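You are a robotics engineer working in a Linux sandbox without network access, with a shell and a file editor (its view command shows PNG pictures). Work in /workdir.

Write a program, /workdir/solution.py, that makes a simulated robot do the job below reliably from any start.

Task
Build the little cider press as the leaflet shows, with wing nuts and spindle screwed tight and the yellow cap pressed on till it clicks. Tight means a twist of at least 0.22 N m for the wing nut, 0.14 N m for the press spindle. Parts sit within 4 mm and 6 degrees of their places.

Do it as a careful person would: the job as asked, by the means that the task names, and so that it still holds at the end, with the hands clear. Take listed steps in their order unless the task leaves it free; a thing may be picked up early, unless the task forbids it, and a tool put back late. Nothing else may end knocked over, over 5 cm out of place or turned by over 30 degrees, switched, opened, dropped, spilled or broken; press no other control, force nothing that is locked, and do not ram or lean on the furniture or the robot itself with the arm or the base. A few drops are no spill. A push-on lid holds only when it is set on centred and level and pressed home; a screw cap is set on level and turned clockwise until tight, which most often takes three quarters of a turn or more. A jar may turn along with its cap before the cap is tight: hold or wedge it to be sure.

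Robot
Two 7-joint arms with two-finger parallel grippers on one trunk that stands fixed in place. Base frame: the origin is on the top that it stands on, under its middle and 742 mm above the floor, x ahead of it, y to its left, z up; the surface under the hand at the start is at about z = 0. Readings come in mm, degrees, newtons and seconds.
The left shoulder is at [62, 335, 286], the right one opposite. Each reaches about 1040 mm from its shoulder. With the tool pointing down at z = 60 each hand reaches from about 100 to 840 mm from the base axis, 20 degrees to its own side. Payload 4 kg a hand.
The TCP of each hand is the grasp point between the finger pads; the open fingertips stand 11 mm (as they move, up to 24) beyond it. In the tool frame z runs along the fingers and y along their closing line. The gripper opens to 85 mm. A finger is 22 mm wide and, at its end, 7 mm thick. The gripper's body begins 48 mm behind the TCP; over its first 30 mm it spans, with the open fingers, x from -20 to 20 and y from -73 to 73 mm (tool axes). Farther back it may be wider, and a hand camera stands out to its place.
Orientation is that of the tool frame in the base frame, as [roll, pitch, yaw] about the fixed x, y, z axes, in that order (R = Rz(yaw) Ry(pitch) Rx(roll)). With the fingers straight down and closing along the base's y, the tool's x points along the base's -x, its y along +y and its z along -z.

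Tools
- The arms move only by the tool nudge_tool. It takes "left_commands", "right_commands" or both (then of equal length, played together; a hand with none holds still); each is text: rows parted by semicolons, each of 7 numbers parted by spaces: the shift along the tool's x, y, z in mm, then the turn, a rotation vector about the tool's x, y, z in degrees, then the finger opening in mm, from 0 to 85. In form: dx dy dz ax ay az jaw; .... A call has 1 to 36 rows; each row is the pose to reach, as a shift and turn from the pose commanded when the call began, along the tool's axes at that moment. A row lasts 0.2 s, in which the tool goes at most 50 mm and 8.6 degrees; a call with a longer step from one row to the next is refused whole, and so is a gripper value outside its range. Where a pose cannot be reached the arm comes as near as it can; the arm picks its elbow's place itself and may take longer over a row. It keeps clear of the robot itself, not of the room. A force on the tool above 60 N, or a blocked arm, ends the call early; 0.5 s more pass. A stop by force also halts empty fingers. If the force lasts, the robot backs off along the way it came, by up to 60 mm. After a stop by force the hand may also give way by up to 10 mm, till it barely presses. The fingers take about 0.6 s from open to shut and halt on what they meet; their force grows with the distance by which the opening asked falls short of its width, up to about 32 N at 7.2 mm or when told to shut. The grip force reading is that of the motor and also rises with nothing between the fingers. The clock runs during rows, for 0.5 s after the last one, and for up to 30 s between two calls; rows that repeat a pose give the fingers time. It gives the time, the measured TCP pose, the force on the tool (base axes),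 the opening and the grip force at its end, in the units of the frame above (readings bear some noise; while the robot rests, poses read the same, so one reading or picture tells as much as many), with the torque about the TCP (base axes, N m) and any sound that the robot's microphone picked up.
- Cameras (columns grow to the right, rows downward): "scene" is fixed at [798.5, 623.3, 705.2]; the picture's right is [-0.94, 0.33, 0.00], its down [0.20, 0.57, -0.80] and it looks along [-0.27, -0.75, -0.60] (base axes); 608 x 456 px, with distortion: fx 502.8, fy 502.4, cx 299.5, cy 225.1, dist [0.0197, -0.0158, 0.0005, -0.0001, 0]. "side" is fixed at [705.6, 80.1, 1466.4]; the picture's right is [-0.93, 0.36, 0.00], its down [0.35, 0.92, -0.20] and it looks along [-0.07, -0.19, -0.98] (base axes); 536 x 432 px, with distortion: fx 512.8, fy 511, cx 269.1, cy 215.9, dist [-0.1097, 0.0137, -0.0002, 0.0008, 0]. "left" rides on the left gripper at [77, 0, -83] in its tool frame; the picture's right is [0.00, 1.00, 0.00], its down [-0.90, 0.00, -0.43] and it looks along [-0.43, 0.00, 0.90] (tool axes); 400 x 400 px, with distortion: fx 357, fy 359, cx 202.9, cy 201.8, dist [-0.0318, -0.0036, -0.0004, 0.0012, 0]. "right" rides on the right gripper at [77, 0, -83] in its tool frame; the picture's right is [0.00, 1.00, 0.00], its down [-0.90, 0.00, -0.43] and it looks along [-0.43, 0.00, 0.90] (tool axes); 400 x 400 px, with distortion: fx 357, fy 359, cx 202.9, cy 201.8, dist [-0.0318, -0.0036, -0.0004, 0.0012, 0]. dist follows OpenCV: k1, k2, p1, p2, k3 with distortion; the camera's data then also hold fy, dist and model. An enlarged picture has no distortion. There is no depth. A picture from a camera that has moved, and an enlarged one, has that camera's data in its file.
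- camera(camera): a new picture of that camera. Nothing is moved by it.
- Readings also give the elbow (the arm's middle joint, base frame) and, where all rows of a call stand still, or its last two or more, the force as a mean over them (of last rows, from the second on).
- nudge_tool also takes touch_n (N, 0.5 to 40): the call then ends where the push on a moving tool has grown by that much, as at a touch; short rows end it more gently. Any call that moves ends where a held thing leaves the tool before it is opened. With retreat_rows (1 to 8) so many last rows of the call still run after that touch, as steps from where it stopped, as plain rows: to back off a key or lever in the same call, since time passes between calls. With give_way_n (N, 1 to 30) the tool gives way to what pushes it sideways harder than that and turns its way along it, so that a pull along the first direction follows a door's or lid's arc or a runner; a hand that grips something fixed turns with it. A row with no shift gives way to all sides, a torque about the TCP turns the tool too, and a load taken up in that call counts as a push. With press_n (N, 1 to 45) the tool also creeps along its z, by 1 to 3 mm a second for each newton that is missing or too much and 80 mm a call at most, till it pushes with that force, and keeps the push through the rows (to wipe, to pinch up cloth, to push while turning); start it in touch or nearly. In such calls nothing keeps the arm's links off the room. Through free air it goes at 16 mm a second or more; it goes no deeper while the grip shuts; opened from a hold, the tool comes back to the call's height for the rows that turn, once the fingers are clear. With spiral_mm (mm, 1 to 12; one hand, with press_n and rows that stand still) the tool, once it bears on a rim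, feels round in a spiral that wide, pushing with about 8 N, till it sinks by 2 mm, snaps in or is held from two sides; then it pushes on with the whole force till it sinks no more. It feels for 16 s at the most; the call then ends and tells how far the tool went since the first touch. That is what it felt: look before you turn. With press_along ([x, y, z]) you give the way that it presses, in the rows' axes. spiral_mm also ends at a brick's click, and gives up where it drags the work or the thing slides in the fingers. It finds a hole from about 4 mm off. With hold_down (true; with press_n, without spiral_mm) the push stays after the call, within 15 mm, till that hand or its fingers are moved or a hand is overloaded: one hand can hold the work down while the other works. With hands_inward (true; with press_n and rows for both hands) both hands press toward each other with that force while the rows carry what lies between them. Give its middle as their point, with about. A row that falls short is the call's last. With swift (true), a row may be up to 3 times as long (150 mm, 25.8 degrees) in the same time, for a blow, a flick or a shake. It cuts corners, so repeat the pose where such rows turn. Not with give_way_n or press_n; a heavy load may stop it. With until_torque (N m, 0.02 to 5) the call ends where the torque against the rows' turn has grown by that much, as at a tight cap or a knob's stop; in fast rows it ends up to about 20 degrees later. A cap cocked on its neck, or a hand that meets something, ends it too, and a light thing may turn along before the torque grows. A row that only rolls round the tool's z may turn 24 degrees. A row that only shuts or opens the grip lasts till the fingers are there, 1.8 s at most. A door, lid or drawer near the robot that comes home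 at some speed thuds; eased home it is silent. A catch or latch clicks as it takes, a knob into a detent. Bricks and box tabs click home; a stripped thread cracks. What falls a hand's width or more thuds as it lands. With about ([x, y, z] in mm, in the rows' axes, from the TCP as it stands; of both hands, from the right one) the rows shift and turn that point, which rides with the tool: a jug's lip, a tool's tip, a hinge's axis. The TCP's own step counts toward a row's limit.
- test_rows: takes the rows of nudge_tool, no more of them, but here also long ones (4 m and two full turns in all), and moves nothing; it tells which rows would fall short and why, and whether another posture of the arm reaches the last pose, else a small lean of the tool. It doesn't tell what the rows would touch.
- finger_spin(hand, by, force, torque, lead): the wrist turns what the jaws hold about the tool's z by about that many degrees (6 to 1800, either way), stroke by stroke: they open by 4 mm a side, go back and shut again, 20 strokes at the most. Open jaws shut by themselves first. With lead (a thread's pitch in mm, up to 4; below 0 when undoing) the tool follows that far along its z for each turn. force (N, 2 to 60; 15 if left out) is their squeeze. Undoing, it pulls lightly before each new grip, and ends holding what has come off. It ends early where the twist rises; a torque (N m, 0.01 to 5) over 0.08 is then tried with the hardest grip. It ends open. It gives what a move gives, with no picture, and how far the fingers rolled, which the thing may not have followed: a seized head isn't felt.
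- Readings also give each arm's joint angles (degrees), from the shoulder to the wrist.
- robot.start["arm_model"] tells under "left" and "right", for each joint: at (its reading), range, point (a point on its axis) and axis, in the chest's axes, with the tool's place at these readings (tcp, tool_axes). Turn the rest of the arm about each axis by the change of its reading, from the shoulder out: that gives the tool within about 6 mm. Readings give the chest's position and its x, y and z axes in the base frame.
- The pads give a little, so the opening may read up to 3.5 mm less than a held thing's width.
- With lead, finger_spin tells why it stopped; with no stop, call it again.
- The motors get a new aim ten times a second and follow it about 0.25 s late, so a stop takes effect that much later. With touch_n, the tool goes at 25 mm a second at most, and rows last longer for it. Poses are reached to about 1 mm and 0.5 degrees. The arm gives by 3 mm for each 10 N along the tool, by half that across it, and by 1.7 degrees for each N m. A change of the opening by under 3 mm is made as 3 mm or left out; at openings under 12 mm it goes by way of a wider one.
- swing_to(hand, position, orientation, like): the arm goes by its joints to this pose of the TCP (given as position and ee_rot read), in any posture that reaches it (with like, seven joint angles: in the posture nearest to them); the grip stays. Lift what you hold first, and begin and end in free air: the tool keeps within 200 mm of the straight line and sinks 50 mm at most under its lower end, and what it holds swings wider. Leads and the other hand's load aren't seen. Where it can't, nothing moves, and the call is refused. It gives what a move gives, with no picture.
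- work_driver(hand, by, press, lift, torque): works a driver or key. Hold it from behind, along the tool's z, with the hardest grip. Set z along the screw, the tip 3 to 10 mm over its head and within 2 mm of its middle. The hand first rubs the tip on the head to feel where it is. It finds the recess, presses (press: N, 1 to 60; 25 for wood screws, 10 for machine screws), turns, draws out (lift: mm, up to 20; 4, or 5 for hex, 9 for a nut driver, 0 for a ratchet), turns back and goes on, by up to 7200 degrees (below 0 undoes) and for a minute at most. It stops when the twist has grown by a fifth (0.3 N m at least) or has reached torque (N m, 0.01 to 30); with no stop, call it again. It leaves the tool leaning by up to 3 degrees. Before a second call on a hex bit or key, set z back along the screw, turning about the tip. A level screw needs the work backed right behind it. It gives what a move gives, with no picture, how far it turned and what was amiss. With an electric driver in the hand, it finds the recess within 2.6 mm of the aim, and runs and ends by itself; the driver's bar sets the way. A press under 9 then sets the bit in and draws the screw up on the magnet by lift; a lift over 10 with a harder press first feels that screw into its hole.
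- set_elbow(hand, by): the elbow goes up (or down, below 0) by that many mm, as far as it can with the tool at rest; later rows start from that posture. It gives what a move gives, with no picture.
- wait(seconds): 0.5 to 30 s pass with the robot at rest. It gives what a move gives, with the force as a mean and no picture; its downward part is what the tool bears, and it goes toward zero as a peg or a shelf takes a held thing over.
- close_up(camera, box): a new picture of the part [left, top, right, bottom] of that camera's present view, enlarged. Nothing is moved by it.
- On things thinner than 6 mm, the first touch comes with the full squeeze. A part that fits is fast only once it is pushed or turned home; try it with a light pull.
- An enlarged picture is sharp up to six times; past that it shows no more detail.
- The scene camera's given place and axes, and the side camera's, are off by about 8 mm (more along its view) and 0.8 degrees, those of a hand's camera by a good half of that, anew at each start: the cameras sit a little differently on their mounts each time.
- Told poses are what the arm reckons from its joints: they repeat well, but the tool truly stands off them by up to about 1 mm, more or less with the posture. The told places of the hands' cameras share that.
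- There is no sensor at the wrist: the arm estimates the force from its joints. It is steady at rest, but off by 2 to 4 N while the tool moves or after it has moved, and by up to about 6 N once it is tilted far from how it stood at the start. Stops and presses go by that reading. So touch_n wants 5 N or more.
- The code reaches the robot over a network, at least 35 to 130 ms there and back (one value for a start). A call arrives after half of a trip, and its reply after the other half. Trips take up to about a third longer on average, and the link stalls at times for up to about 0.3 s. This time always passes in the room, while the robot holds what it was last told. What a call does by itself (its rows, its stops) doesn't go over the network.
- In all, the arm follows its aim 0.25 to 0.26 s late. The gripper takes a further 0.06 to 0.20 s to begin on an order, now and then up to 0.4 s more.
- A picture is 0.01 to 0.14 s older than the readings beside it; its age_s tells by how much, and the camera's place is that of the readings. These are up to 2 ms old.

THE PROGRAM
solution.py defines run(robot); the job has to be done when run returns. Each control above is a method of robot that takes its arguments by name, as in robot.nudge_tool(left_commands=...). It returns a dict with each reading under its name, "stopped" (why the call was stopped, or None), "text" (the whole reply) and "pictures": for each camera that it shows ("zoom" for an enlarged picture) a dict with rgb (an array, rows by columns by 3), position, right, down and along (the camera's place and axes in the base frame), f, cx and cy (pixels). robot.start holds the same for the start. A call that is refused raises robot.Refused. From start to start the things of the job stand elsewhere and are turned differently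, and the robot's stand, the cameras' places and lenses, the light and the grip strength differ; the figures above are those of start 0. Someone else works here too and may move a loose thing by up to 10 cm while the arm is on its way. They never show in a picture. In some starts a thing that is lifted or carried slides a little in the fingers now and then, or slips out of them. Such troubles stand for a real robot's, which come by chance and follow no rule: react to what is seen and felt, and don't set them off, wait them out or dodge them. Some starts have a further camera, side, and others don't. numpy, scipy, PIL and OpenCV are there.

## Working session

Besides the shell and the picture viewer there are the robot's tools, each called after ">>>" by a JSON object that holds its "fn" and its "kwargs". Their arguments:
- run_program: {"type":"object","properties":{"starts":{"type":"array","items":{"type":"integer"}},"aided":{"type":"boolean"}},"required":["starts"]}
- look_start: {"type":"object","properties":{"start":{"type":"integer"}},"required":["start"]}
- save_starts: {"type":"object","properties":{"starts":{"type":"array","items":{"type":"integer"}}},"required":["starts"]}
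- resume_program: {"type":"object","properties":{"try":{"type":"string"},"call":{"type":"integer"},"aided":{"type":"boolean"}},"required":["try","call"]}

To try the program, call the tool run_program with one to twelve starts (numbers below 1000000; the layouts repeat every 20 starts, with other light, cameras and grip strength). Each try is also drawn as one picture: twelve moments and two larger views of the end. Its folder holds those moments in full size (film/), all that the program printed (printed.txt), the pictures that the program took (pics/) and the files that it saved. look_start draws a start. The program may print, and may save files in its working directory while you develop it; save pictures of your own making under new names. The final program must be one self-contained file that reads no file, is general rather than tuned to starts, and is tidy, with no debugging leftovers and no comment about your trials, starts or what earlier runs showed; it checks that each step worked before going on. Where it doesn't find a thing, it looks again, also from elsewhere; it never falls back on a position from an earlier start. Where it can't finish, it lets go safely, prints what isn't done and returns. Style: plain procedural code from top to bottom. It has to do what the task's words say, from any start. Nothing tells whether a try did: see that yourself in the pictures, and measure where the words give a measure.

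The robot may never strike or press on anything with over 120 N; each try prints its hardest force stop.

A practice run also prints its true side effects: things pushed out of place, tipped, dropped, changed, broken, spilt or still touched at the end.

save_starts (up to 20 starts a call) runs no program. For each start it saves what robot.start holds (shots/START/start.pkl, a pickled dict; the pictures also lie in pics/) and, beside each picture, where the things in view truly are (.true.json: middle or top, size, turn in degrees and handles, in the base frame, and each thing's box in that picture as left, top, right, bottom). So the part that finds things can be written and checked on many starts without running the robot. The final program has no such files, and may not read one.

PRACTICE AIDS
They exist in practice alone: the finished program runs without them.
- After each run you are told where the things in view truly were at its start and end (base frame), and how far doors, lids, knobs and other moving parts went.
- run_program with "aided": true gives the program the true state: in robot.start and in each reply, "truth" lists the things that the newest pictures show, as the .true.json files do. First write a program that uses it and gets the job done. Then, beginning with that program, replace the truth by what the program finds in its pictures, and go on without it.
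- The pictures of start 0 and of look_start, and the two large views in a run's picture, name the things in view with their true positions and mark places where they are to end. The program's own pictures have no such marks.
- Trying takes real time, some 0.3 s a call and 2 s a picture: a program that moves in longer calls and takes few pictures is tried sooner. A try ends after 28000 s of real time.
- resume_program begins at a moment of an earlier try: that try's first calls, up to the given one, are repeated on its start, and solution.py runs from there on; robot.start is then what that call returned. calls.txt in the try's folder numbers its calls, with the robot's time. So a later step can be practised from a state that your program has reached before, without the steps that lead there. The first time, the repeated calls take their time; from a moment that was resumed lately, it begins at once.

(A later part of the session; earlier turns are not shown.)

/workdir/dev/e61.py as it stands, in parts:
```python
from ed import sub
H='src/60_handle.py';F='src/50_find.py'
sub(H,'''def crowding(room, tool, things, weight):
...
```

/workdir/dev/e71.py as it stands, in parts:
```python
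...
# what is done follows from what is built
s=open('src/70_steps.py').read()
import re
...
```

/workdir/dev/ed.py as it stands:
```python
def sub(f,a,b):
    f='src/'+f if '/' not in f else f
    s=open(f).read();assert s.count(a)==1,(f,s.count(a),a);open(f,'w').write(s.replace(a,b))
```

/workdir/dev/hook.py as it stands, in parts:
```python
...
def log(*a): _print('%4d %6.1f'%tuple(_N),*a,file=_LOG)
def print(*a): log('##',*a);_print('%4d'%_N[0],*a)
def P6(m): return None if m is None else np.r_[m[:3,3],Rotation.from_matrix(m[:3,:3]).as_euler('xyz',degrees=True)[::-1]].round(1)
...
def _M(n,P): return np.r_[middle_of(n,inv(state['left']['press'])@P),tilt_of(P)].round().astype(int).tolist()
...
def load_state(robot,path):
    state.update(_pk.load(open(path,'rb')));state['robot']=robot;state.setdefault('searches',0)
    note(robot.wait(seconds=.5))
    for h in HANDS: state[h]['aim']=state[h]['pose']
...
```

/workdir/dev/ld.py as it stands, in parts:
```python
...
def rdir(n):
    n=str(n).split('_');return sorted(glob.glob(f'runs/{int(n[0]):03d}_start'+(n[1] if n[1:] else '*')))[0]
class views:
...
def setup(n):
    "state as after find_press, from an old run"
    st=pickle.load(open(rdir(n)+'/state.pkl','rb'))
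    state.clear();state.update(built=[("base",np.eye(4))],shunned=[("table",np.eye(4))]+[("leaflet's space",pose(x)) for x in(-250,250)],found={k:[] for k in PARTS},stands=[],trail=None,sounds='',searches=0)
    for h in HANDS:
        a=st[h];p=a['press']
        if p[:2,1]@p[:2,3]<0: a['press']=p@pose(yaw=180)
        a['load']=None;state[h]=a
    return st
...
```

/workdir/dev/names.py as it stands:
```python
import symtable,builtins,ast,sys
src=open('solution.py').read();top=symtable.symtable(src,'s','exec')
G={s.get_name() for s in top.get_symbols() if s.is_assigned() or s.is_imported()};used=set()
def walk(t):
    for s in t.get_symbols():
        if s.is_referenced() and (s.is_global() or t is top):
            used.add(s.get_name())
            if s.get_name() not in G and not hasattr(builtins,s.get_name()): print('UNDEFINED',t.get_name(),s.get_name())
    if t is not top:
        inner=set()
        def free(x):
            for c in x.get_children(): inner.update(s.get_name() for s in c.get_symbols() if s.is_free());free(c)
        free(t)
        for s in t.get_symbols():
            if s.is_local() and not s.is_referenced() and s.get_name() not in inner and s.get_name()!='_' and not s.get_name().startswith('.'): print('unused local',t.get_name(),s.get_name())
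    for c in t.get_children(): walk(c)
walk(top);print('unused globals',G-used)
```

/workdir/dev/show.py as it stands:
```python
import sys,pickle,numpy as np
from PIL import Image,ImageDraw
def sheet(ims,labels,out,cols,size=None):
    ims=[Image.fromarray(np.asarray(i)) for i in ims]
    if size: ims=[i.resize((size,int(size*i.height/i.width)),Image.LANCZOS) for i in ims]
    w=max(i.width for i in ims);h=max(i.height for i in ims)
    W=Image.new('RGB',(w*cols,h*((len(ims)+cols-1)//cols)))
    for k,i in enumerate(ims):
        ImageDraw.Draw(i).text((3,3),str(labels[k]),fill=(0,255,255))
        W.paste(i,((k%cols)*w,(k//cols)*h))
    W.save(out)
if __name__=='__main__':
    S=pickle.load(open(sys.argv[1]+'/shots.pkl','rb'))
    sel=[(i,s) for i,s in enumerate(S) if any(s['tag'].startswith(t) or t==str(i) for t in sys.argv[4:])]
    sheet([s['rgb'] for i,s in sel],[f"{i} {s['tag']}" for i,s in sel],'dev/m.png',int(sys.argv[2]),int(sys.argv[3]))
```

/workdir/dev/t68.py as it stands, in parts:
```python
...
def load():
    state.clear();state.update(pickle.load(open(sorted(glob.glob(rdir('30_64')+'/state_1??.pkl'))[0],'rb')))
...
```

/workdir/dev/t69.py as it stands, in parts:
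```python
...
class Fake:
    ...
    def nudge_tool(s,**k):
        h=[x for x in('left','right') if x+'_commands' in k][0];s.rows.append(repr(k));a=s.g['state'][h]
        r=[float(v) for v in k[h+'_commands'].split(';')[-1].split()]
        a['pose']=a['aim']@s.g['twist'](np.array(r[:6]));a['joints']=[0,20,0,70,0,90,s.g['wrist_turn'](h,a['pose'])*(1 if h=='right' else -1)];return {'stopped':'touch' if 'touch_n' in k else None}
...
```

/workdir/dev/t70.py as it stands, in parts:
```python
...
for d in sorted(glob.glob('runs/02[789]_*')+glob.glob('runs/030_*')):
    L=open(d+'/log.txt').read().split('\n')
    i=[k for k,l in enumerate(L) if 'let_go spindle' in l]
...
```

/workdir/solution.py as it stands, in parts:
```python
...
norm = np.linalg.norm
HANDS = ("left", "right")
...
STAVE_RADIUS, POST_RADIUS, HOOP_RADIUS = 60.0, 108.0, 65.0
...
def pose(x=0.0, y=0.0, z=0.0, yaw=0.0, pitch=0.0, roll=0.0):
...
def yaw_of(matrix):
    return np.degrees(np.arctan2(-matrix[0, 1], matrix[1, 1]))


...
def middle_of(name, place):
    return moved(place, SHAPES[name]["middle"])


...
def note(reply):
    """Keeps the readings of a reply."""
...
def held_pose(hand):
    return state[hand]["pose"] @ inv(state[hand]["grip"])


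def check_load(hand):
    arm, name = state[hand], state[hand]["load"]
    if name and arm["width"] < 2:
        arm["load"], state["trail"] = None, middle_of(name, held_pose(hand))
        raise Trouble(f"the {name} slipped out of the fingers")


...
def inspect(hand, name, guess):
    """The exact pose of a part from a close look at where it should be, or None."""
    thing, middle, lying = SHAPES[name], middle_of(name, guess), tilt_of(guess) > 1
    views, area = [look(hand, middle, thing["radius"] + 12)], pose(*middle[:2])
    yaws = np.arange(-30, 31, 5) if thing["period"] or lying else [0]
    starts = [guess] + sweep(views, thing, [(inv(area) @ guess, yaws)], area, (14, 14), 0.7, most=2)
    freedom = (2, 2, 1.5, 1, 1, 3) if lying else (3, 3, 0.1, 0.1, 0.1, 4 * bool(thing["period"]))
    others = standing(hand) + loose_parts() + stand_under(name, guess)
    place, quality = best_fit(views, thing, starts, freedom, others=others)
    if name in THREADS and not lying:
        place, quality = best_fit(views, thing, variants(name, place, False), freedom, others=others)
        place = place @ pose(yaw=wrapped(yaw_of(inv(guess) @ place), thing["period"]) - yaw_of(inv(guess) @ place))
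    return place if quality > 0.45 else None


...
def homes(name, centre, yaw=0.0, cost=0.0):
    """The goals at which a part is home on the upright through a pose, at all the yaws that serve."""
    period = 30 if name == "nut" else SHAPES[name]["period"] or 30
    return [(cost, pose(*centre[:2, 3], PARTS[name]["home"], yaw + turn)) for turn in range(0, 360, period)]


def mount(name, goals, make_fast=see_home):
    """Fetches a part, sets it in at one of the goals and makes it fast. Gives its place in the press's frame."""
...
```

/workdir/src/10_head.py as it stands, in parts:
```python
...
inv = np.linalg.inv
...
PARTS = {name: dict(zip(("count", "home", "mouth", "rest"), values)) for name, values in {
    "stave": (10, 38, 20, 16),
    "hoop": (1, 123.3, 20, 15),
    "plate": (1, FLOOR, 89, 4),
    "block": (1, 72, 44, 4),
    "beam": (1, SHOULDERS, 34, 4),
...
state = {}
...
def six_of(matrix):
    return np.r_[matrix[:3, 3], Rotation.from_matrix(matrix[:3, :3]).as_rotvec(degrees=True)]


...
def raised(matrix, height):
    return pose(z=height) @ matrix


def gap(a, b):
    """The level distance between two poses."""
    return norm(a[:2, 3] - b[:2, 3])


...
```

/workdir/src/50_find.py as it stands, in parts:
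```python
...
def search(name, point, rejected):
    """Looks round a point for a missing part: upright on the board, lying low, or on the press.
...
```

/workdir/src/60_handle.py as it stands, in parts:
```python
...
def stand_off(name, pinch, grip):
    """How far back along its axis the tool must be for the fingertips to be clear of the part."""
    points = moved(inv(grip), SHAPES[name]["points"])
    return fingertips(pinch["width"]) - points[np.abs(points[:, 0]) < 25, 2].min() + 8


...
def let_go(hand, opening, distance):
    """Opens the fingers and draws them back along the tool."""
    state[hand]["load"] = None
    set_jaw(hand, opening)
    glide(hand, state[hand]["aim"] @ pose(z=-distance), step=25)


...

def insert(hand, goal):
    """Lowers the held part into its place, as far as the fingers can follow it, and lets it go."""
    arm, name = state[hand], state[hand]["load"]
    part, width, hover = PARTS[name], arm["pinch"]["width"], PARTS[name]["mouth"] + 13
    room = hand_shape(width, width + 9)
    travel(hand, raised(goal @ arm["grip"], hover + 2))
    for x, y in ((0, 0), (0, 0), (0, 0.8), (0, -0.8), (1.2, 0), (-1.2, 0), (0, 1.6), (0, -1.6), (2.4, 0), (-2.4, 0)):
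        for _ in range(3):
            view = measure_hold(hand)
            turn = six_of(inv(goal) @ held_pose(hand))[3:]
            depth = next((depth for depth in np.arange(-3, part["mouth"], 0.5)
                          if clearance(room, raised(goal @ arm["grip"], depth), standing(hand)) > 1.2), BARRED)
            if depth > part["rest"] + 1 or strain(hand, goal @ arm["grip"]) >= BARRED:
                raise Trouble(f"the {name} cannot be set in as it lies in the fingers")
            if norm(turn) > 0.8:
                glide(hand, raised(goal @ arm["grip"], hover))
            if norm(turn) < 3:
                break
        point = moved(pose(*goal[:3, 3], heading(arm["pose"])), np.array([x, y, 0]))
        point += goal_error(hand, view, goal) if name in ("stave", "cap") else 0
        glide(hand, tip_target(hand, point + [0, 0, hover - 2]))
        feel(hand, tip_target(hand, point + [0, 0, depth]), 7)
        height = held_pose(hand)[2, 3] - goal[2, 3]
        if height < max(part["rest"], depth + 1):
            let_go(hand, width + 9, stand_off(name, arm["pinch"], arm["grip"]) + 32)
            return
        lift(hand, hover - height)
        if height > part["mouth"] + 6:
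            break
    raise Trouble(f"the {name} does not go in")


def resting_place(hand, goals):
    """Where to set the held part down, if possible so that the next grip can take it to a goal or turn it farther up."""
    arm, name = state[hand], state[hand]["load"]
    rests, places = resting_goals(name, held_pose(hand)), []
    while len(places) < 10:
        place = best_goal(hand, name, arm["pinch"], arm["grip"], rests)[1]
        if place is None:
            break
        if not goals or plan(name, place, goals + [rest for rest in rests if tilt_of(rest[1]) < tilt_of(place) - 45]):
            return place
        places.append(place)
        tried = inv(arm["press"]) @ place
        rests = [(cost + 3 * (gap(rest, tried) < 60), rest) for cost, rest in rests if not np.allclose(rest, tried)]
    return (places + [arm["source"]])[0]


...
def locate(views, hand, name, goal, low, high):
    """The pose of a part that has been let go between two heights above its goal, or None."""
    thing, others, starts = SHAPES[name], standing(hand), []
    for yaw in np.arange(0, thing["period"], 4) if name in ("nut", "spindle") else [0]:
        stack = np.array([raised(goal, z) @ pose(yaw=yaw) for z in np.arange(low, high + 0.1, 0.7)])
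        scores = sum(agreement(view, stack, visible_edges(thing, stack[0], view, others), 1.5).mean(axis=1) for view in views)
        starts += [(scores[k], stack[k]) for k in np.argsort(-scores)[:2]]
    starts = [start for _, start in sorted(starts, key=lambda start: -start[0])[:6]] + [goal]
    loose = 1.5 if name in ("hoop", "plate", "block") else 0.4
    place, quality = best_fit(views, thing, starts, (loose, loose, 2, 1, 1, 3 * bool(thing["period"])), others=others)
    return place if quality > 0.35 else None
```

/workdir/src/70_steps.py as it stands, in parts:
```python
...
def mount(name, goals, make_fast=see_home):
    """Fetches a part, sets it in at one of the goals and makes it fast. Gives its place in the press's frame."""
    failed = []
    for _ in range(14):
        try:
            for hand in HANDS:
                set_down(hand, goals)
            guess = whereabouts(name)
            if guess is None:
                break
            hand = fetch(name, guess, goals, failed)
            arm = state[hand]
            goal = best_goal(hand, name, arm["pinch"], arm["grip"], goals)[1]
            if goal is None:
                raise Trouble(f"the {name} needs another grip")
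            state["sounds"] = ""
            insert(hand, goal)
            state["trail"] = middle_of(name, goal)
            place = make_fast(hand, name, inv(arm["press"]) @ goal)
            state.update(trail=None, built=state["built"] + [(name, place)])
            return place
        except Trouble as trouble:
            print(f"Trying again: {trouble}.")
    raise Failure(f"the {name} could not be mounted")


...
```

```bash
cd /workdir && cat > dev/t72.py <<'E'
exec(open('dev/ld.py').read())
import collections
Q=collections.defaultdict(list);_bf=best_fit;last={}
def best_fit(*a,**k):
    r=_bf(*a,**k);last['r']=r;return r
NEXT={'hoop':'plate','plate':'block','block':'beam','beam':'nut','spindle':'handle','handle':'cap'}
for run in sys.argv[1:]:
    st=pickle.load(open(rdir(run)+'/state.pkl','rb'));V=views(run);state.clear();state.update(st);built=list(st['built'])
    L=[re.search(r' locate (\w+) (\w+) \[.*?\] v\[(.*?)\]',l) for l in open(rdir(run)+'/log.txt')];L=[(m[1],m[2],[int(x) for x in m[3].split(',')]) for m in L if m]
    def test(vs,hand,name,home,n,tag):
        state['built']=built[:n];goal=state[hand]['press']@home
        lo,hi={'nut':(-1,12),'spindle':(-1,12),'cap':(-1,8)}.get(name,(-2,PARTS[name]['mouth']/2+5))
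        locate([V[i] for i in vs],hand,name,goal,lo,hi);p,q=last['r']
        ok=np.abs(six_of(inv(raised(goal,-.7))@p)).max()<3.7 if name not in('nut','spindle','cap') else gap(p,goal)<2.5
        Q[name].append((round(q,2),int(ok)))
    S=[l for l in L if l[1]=='stave'];names=[b[0] for b in built]
    if len(S)==10:
      for k,(hand,_,vs) in enumerate(S):
        for j in range(k+2,11):
            if gap(built[j][1],built[k+1][1])<45: test(vs,hand,'stave',built[j][1],k+2,'')
      test(S[-1][2],S[-1][0],'hoop',built[11][1],11,'')
    for a,b in NEXT.items():
        hand,_,vs=[l for l in L if l[1]==a][-1];n=names.index(b);test(vs,hand,b,built[n][1],n,'')
    hand,_,vs=[l for l in L if l[1]=='beam'][-1];n=names.index('spindle');test(vs,hand,'spindle',built[n][1],n-2,'')
for k,v in Q.items(): print(k,len(v),sorted(v)[::-1][:10])
E
(timeout 280 python3 dev/t72.py 30_54 30_56 30_58 30_60 30_62 30_64 > /tmp/a.txt 2>&1 &) ; timeout 280 python3 dev/t72.py 30_55 30_57 30_59 30_61 30_63 30_65; sleep 8; cat /tmp/a.txt
```

```text
stave 60 [(np.float64(0.18), 1), (np.float64(0.13), 1), (np.float64(0.13), 0), (np.float64(0.11), 1), (np.float64(0.1), 1), (np.float64(0.1), 1), (np.float64(0.1), 1), (np.float64(0.1), 1), (np.float64(0.1), 0), (np.float64(0.1), 0)]
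hoop 6 [(np.float64(0.18), 0), (np.float64(0.14), 0), (np.float64(0.13), 1), (np.float64(0.13), 1), (np.float64(0.09), 0), (np.float64(0.02), 0)]
plate 6 [(np.float64(0.18), 0), (np.float64(0.16), 1), (np.float64(0.15), 1), (np.float64(0.15), 1), (np.float64(0.14), 1), (np.float64(0.13), 0)]
block 6 [(np.float64(0.14), 0), (np.float64(0.12), 0), (np.float64(0.11), 0), (np.float64(0.07), 0), (np.float64(0.07), 0), (np.float64(0.05), 0)]
beam 6 [(np.float64(0.1), 0), (np.float64(0.08), 1), (np.float64(0.06), 1), (np.float64(0.04), 1), (np.float64(0.01), 0), (np.float64(-0.01), 0)]
nut 6 [(np.float64(0.17), 1), (np.float64(0.15), 1), (np.float64(0.14), 1), (np.float64(0.14), 1), (np.float64(0.13), 1), (np.float64(0.11), 1)]
handle 6 [(np.float64(0.11), 0), (np.float64(0.1), 0), (np.float64(0.09), 0), (np.float64(0.08), 1), (np.float64(0.06), 0), (np.float64(-0.0), 1)]
cap 6 [(np.float64(0.34), 1), (np.float64(0.33), 1), (np.float64(0.29), 1), (np.float64(0.28), 1), (np.float64(0.23), 1), (np.float64(0.23), 1)]
spindle 6 [(np.float64(0.08), 1), (np.float64(0.06), 1), (np.float64(0.06), 1), (np.float64(0.06), 1), (np.float64(0.05), 1), (np.float64(0.04), 1)]
stave 60 [(np.float64(0.39), 0), (np.float64(0.17), 0), (np.float64(0.16), 1), (np.float64(0.13), 0), (np.float64(0.13), 0), (np.float64(0.12), 0), (np.float64(0.11), 1), (np.float64(0.11), 0), (np.float64(0.11), 0), (np.float64(0.11), 0)]
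hoop 6 [(np.float64(0.2), 1), (np.float64(0.18), 0), (np.float64(0.15), 1), (np.float64(0.14), 0), (np.float64(0.11), 0), (np.float64(0.11), 0)]
plate 6 [(np.float64(0.21), 1), (np.float64(0.17), 1), (np.float64(0.15), 1), (np.float64(0.15), 1), (np.float64(0.14), 1), (np.float64(0.12), 0)]
block 6 [(np.float64(0.12), 0), (np.float64(0.09), 0), (np.float64(0.08), 0), (np.float64(0.07), 0), (np.float64(0.06), 0), (np.float64(0.06), 0)]
beam 6 [(np.float64(0.07), 1), (np.float64(0.06), 1), (np.float64(0.03), 1), (np.float64(0.03), 0), (np.float64(0.01), 1), (np.float64(-0.0), 1)]
nut 6 [(np.float64(0.14), 1), (np.float64(0.12), 1), (np.float64(0.1), 1), (np.float64(0.09), 1), (np.float64(0.08), 1), (np.float64(0.05), 1)]
handle 6 [(np.float64(0.14), 1), (np.float64(0.13), 1), (np.float64(0.13), 1), (np.float64(0.11), 1), (np.float64(0.07), 1), (np.float64(0.04), 0)]
cap 6 [(np.float64(0.39), 1), (np.float64(0.37), 1), (np.float64(0.37), 1), (np.float64(0.3), 1), (np.float64(0.24), 1), (np.float64(0.2), 1)]
spindle 6 [(np.float64(0.07), 1), (np.float64(0.07), 1), (np.float64(0.06), 1), (np.float64(0.06), 1), (np.float64(0.06), 1), (np.float64(0.04), 1)]
```

```bash
cd /workdir && cp old/src_031/*.py src/ && PYTHONPATH=dev python3 - <<'E'
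from ed import sub
f='src/60_handle.py'
sub(f,'''def insert(hand, goal):
    """Lowers the held part into its place, as far as the fingers can follow it, and lets it go."""''','''def lower(hand, goal):
    """Lowers the held part into its place, as far as the fingers can follow it."""''')
sub(f,'''            let_go(hand, width + 9, stand_off(name, arm["pinch"], arm["grip"]) + 32)
            return
''','''            return
''')
sub(f,'''def resting_place(hand, goals):''','''def insert(hand, goal):
    """Sets the held part in and lets it go. One that slips out right over its place may have fallen into it."""
    arm, name = state[hand], state[hand]["load"]
    try:
        lower(hand, goal)
    except Trouble as trouble:
        if arm["load"] or norm((state["trail"] - middle_of(name, goal))[:2]) > 15:
            raise
        print(f"Looking whether it fell into its place: {trouble}.")
    state["trail"] = middle_of(name, goal)
    let_go(hand, arm["pinch"]["width"] + 9, stand_off(name, arm["pinch"], arm["grip"]) + 32)


def resting_place(hand, goals):''')
sub(f,'return place if quality > 0.35 else None','return place if quality > 0.45 else None')
sub('src/70_steps.py','''            insert(hand, goal)
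            state["trail"] = middle_of(name, goal)
''','''            insert(hand, goal)
''')
E
python3 dev/build.py && python3 dev/names.py | grep -v "unused local"; diff old/clean_031.py solution.py; cat dev/build.py; cat dev/drop2.py; grep -n "def load_state" -A14 dev/hook.py; grep -n "insert\|wrap" dev/hook.py | cut -c1-200; sed -n 1,400p runs/030_start63/log.txt | grep -n "=====\|state_" | head -5
```

```text
1684 lines
unused globals {'POST_TOP', 'run'}
1417,1418c1417,1418
< def insert(hand, goal):
<     """Lowers the held part into its place, as far as the fingers can follow it, and lets it go."""
---
> def lower(hand, goal):
>     """Lowers the held part into its place, as far as the fingers can follow it."""
1441d1440
<             let_go(hand, width + 9, stand_off(name, arm["pinch"], arm["grip"]) + 32)
1448a1448,1460
> def insert(hand, goal):
>     """Sets the held part in and lets it go. One that slips out right over its place may have fallen into it."""
>     arm, name = state[hand], state[hand]["load"]
>     try:
>         lower(hand, goal)
>     except Trouble as trouble:
>         if arm["load"] or norm((state["trail"] - middle_of(name, goal))[:2]) > 15:
>             raise
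>         print(f"Looking whether it fell into its place: {trouble}.")
>     state["trail"] = middle_of(name, goal)
>     let_go(hand, arm["pinch"]["width"] + 9, stand_off(name, arm["pinch"], arm["grip"]) + 32)
> 
> 
1487c1499
<     return place if quality > 0.35 else None
---
>     return place if quality > 0.45 else None
1630d1641
<             state["trail"] = middle_of(name, goal)
import sys,glob
parts=[open(f).read().strip('\n') for f in sorted(glob.glob('src/*.py'))]
out='\n\n\n'.join(parts)+'\n'
for f in sys.argv[1:]: out+='\n'+open('dev/'+f+'.py').read()
open('solution.py','w').write(out);compile(out,'s','exec');print(len(out.splitlines()),'lines')

# ---- dev: forced drops early in the carry
import os as _os
_rng=np.random.default_rng(int.from_bytes(_os.urandom(4),'little'))
_pool=['stave','stave','stave','hoop','plate','block','beam','nut','nut','nut','spindle','spindle','handle','cap','cap']
DROPS={}
for _n in _rng.choice(_pool,3,replace=False):
    _l=DROPS.setdefault(str(_n),[0]*PARTS[_n]['count']);_l.insert(int(_rng.integers(PARTS[_n]['count'])),1)
_GUARD[:]=[8000,2000]
log('DROPS',DROPS)
_insert=insert
def insert(hand,goal):
    arm=state[hand];name=arm['load']
    if DROPS.get(name) and DROPS[name].pop(0):
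        rec=[];g=globals();f=g['follow']
        class Stop(Exception): pass
        def grab(h,poses,jaw=None): rec.extend(poses);raise Stop
        g['follow']=grab
        try: travel(hand,raised(goal@arm['grip'],PARTS[name]['mouth']+15))
        except Stop: pass
        g['follow']=f
        k=int(_rng.choice([0,0,2,4,7,10,14,18]));arm['load']=None
        rows=(between(arm['aim'],rec[0])[:-1]+rec)[:k+1]
        text='; '.join(' '.join('%.3f'%v for v in [*six_of(inv(arm['aim'])@p),0 if i<len(rows)-2 else 85]) for i,p in enumerate(rows))
        r=note(state['robot'].nudge_tool(**{hand+'_commands':text}));arm.update(aim=arm['pose'],jaw=85)
        state['trail']=middle_of(name,held_pose(hand));log('FORCED DROP',name,k,moved(inv(arm['press']),state['trail']).round(),r.get('heard'))
        raise Trouble('forced drop '+name)
    return _insert(hand,goal)
71:def load_state(robot,path):
72-    state.update(_pk.load(open(path,'rb')));state['robot']=robot;state.setdefault('searches',0)
73-    note(robot.wait(seconds=.5))
74-    for h in HANDS: state[h]['aim']=state[h]['pose']
75-class _R:
76-    def __init__(s,r): s.r=r;s.start=r.start;s.Refused=r.Refused
77-    def __getattr__(s,n):
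78-        def f(*a,**k):
79-            if _tm.time()-_T0>_GUARD[0] or _N[0]>_GUARD[1]: raise RuntimeError('dev guard')
80-            x=getattr(s.r,n)(*a,**k);_N[0]+=1;_N[1]=x.get('time_s',_N[1])
81-            if n=='swing_to': log('swing',x[k['hand']+'_joint angles'])
82-            return x
83-        return f
84-_whereabouts=whereabouts
85-def whereabouts(name):
38:def _wrap(name,fmt):
50:_wrap('inspect',lambda a,r,F,p:f"{a[0]} {a[1]} {P6(r)} d {_D(a[2],r)} {_q(F)}")
51:_wrap('measure_hold',lambda a,r,F,p:f"{a[0]} {state[a[0]]['load']} w {state[a[0]]['width']} d {_D(p,state[a[0]]['grip'])} free {_D(p,inv(max(F[1:],key=lambda f:f['q'])['place'])@r['tool'])} {_q(F)}
52:_wrap('locate',lambda a,r,F,p:f"{a[1]} {a[2]} {_D(a[3],r)} {_q(F)}")
56:_wrap('spot',lambda a,r,F,p:f"{a[1]} v{[v['n'] for v in a[0]]} "+' '.join('%.2f%s'%([q for Q,q in _J if Q is P][0],_M(a[1],P)) for P in r[:PARTS[a[1]]['count']+2]))
57:_wrap('pin_down',lambda a,r,F,p:f"{a[1]} {None if r is None else (_M(a[1],r),P6(r))} v{F[-1]['views']} best %.2f raw %.2f"%(max(q for _,q in _J[-len(F):]),max(f['q'] for f in F)))
58:_wrap('search',lambda a,r,F,p:f"{a[0]} {moved(inv(state['left']['press']),a[1]).round()} {r} missing {missing(a[0])}")
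59:_wrap('find_leaflet',lambda a,r,F,p:f"{_q(F)} {[(n,P6(P)) for n,P in state['shunned'][1:]]}")
60:_wrap('drag',lambda a,r,F,p:f"{a[0]} {r} trail {state['trail']}")
61:_wrap('resting_place',lambda a,r,F,p:f"{_M(state[a[0]]['load'],r)}")
62:_wrap('plan',lambda a,r,F,p:f"{a[0]} {len(a[2])} goals "+('None' if r is None else f"{r[0]} w{r[2]['width']}/{r[2]['opening']} grip {P6(r[3])} tool {P6(r[1]@r[3])} joints {state[r[0]]['joints']}"))
63:_wrap('calibrate',lambda a,r,F,p:f"{a[0]} {r} {P6(state[a[0]]['press'])} {six_of(inv(state[a[0]]['told mount'])@state[a[0]]['mount'])}")
64:_wrap('tighten',lambda a,r,F,p:f"{(a[0],round(float(a[2]),3))} {r}")
15: 129  246.7 ===== stave real 562
24: 148  274.8 ===== stave real 600
31: 169  303.5 ===== stave real 638
38: 188  328.2 ===== stave real 674
45: 207  353.6 ===== stave real 714
```

```bash
cd /workdir && cp solution.py old/clean_036.py && rm -rf old/src_036 && cp -r src old/src_036 && cat > dev/x23.py <<'E'

_todo=[]
_feel=feel;_mh=measure_hold
def _slip(hand):
    arm=state[hand];log('FORCED SLIP',arm['load'],_M(arm['load'],held_pose(hand)))
    for j in (arm['pinch']['width']+9,0): note(state['robot'].nudge_tool(**{hand+'_commands':'; '.join([f'0 0 0 0 0 0 {j}']*2)}))
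    check_load(hand)
def measure_hold(hand):
    if _todo and _todo[0]=='hover': _todo.pop(0);_slip(hand)
    return _mh(hand)
def feel(hand,target,force=8):
    if force==7 and _todo and _todo[0]=='mid':
        _todo.pop(0);_feel(hand,raised(state[hand]['aim'],-15),7);_slip(hand)
    return _feel(hand,target,force)
def build():
    load_state(state['robot'],'/workdir/runs/030_start63/state_129.pkl');_GUARD[:]=[900,260]
    for h in HANDS: state[h]['jaw']=85
    sockets = [pose(yaw=yaw) @ pose(STAVE_RADIUS, yaw=90) for yaw in (180, 216, 252, 144, 288, 108, 324, 0, 72, 36)]
    for how in ('mid','hover'):
        _todo[:]=[how]
        goals = [goal for rank, socket in enumerate(sockets) for goal in homes("stave", socket, yaw_of(socket), 4 * rank)]
        stave = mount("stave", goals);print(how,P6(stave))
        sockets = [socket for socket in sockets if gap(socket, stave) > 10]
def begin(robot):
    state.update(robot=robot)
E
sed -n 84,120p dev/hook.py | cut -c1-220; python3 - <<'E'
import pickle
s=pickle.load(open('/workdir/runs/030_start63/state_129.pkl','rb'));print({k:len(v) for k,v in s['found'].items()},[b[0] for b in s['built']],s['trail'])
E
python3 dev/build.py hook x23
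```

```text
_whereabouts=whereabouts
def whereabouts(name):
    log('=====',name,'real %.0f'%(_tm.time()-_T0))
    if name!='stave' or len(state['built'])==1 or state['trail'] is not None: dump_state('state_%d.pkl'%_N[0])
    return _whereabouts(name)
_run=run
def run(robot):
    try: _run(_R(robot))
    except Exception: log(_tb.format_exc());_print(_tb.format_exc()[-600:])
    log('end real %.0f'%(_tm.time()-_T0));dump_state()
{'stave': 10, 'hoop': 1, 'plate': 1, 'block': 1, 'beam': 1, 'nut': 2, 'spindle': 1, 'handle': 1, 'cap': 1} ['base'] None
1804 lines
```

>>> {"fn": "resume_program", "kwargs": {"try": "030_start63", "call": 129}}

```text
start 63: the program ran to its end; ended at 310 s after 43 calls; force stops 0; side effects: none; picture: runs/036_start63/film.png
truly, at the start (base frame, mm): oak stave middle [281.0, -323.0, 65.0], turned 45.0 degrees; oak stave middle [313.0, -291.0, 65.0], turned 45.0 degrees; oak stave middle [346.0, -258.0, 65.0], turned 45.0 degrees; oak stave middle [378.0, -225.0, 65.0], turned 45.0 degrees; oak stave middle [411.0, -193.0, 65.0], turned 45.0 degrees; oak stave middle [233.0, -275.0, 65.0], turned 45.0 degrees; oak stave middle [265.0, -242.0, 65.0], turned 45.0 degrees; oak stave middle [298.0, -210.0, 65.0], turned 45.0 degrees; oak stave middle [330.0, -177.0, 65.0], turned 45.0 degrees; oak stave middle [363.0, -145.0, 65.0], turned 45.0 degrees; steel hoop middle [209.0, -117.0, 24.0], turned 45.0 degrees; pressing plate middle [562.0, 265.0, 41.0], turned 45.0 degrees; pressing block middle [647.0, 371.0, 40.0], turned 45.0 degrees; cross beam middle [544.0, -42.0, 22.0], turned 45.0 degrees; press handle middle [658.0, 212.0, 19.0], turned 45.0 degrees; wing nut middle [732.0, 159.0, 24.0], turned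 45.0 degrees
truly, at the end (base frame, mm): oak stave middle [281.0, -323.0, 65.0], turned 45.0 degrees; oak stave middle [313.0, -291.0, 65.0], turned 45.0 degrees; oak stave middle [346.0, -258.0, 65.0], turned 45.0 degrees; oak stave middle [378.0, -225.0, 65.0], turned 45.0 degrees; oak stave middle [441.0, 130.0, 91.0], turned 81.0 degrees; oak stave middle [233.0, -275.0, 65.0], turned 45.0 degrees; oak stave middle [265.0, -242.0, 65.0], turned 45.0 degrees; oak stave middle [298.0, -210.0, 65.0], turned 45.0 degrees; oak stave middle [330.0, -177.0, 65.0], turned 45.0 degrees; oak stave middle [474.0, 113.0, 91.0], turned -135.0 degrees; steel hoop middle [209.0, -117.0, 24.0], turned 45.0 degrees; pressing plate middle [562.0, 265.0, 41.0], turned 45.0 degrees; pressing block middle [647.0, 371.0, 40.0], turned 45.0 degrees; cross beam middle [544.0, -42.0, 22.0], turned 45.0 degrees; press handle middle [658.0, 212.0, 19.0], turned 45.0 degrees; wing nut middle [732.0, 159.0, 24.0], turned 45.0 degrees
  18 Looking whether it fell into its place: the stave slipped out of the fingers.
  22 mid [-59.8  -0.   38.   90.    0.    0. ]
  36 Looking whether it fell into its place: the stave slipped out of the fingers.
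  40 hover [-48.4 -35.4  38.  -54.2   0.    0. ]
  43 Not done: stave (2 of 10 mounted), hoop (0 of 1 mounted), plate (0 of 1 mounted), block (0 of 1 mounted), beam (0 of 1 mounted), nut (0 of 2 mounted), spindle (0 of 1 mounted), handle (0 of 1 mounted), cap (0 of 1 mounted).
```

```bash
cd /workdir && python3 dev/build.py && cmp solution.py old/clean_036.py && echo "clean file in place" && grep -c "_GUARD\|load_state\|FORCED" solution.py
```

```text
1684 lines
clean file in place
0
```

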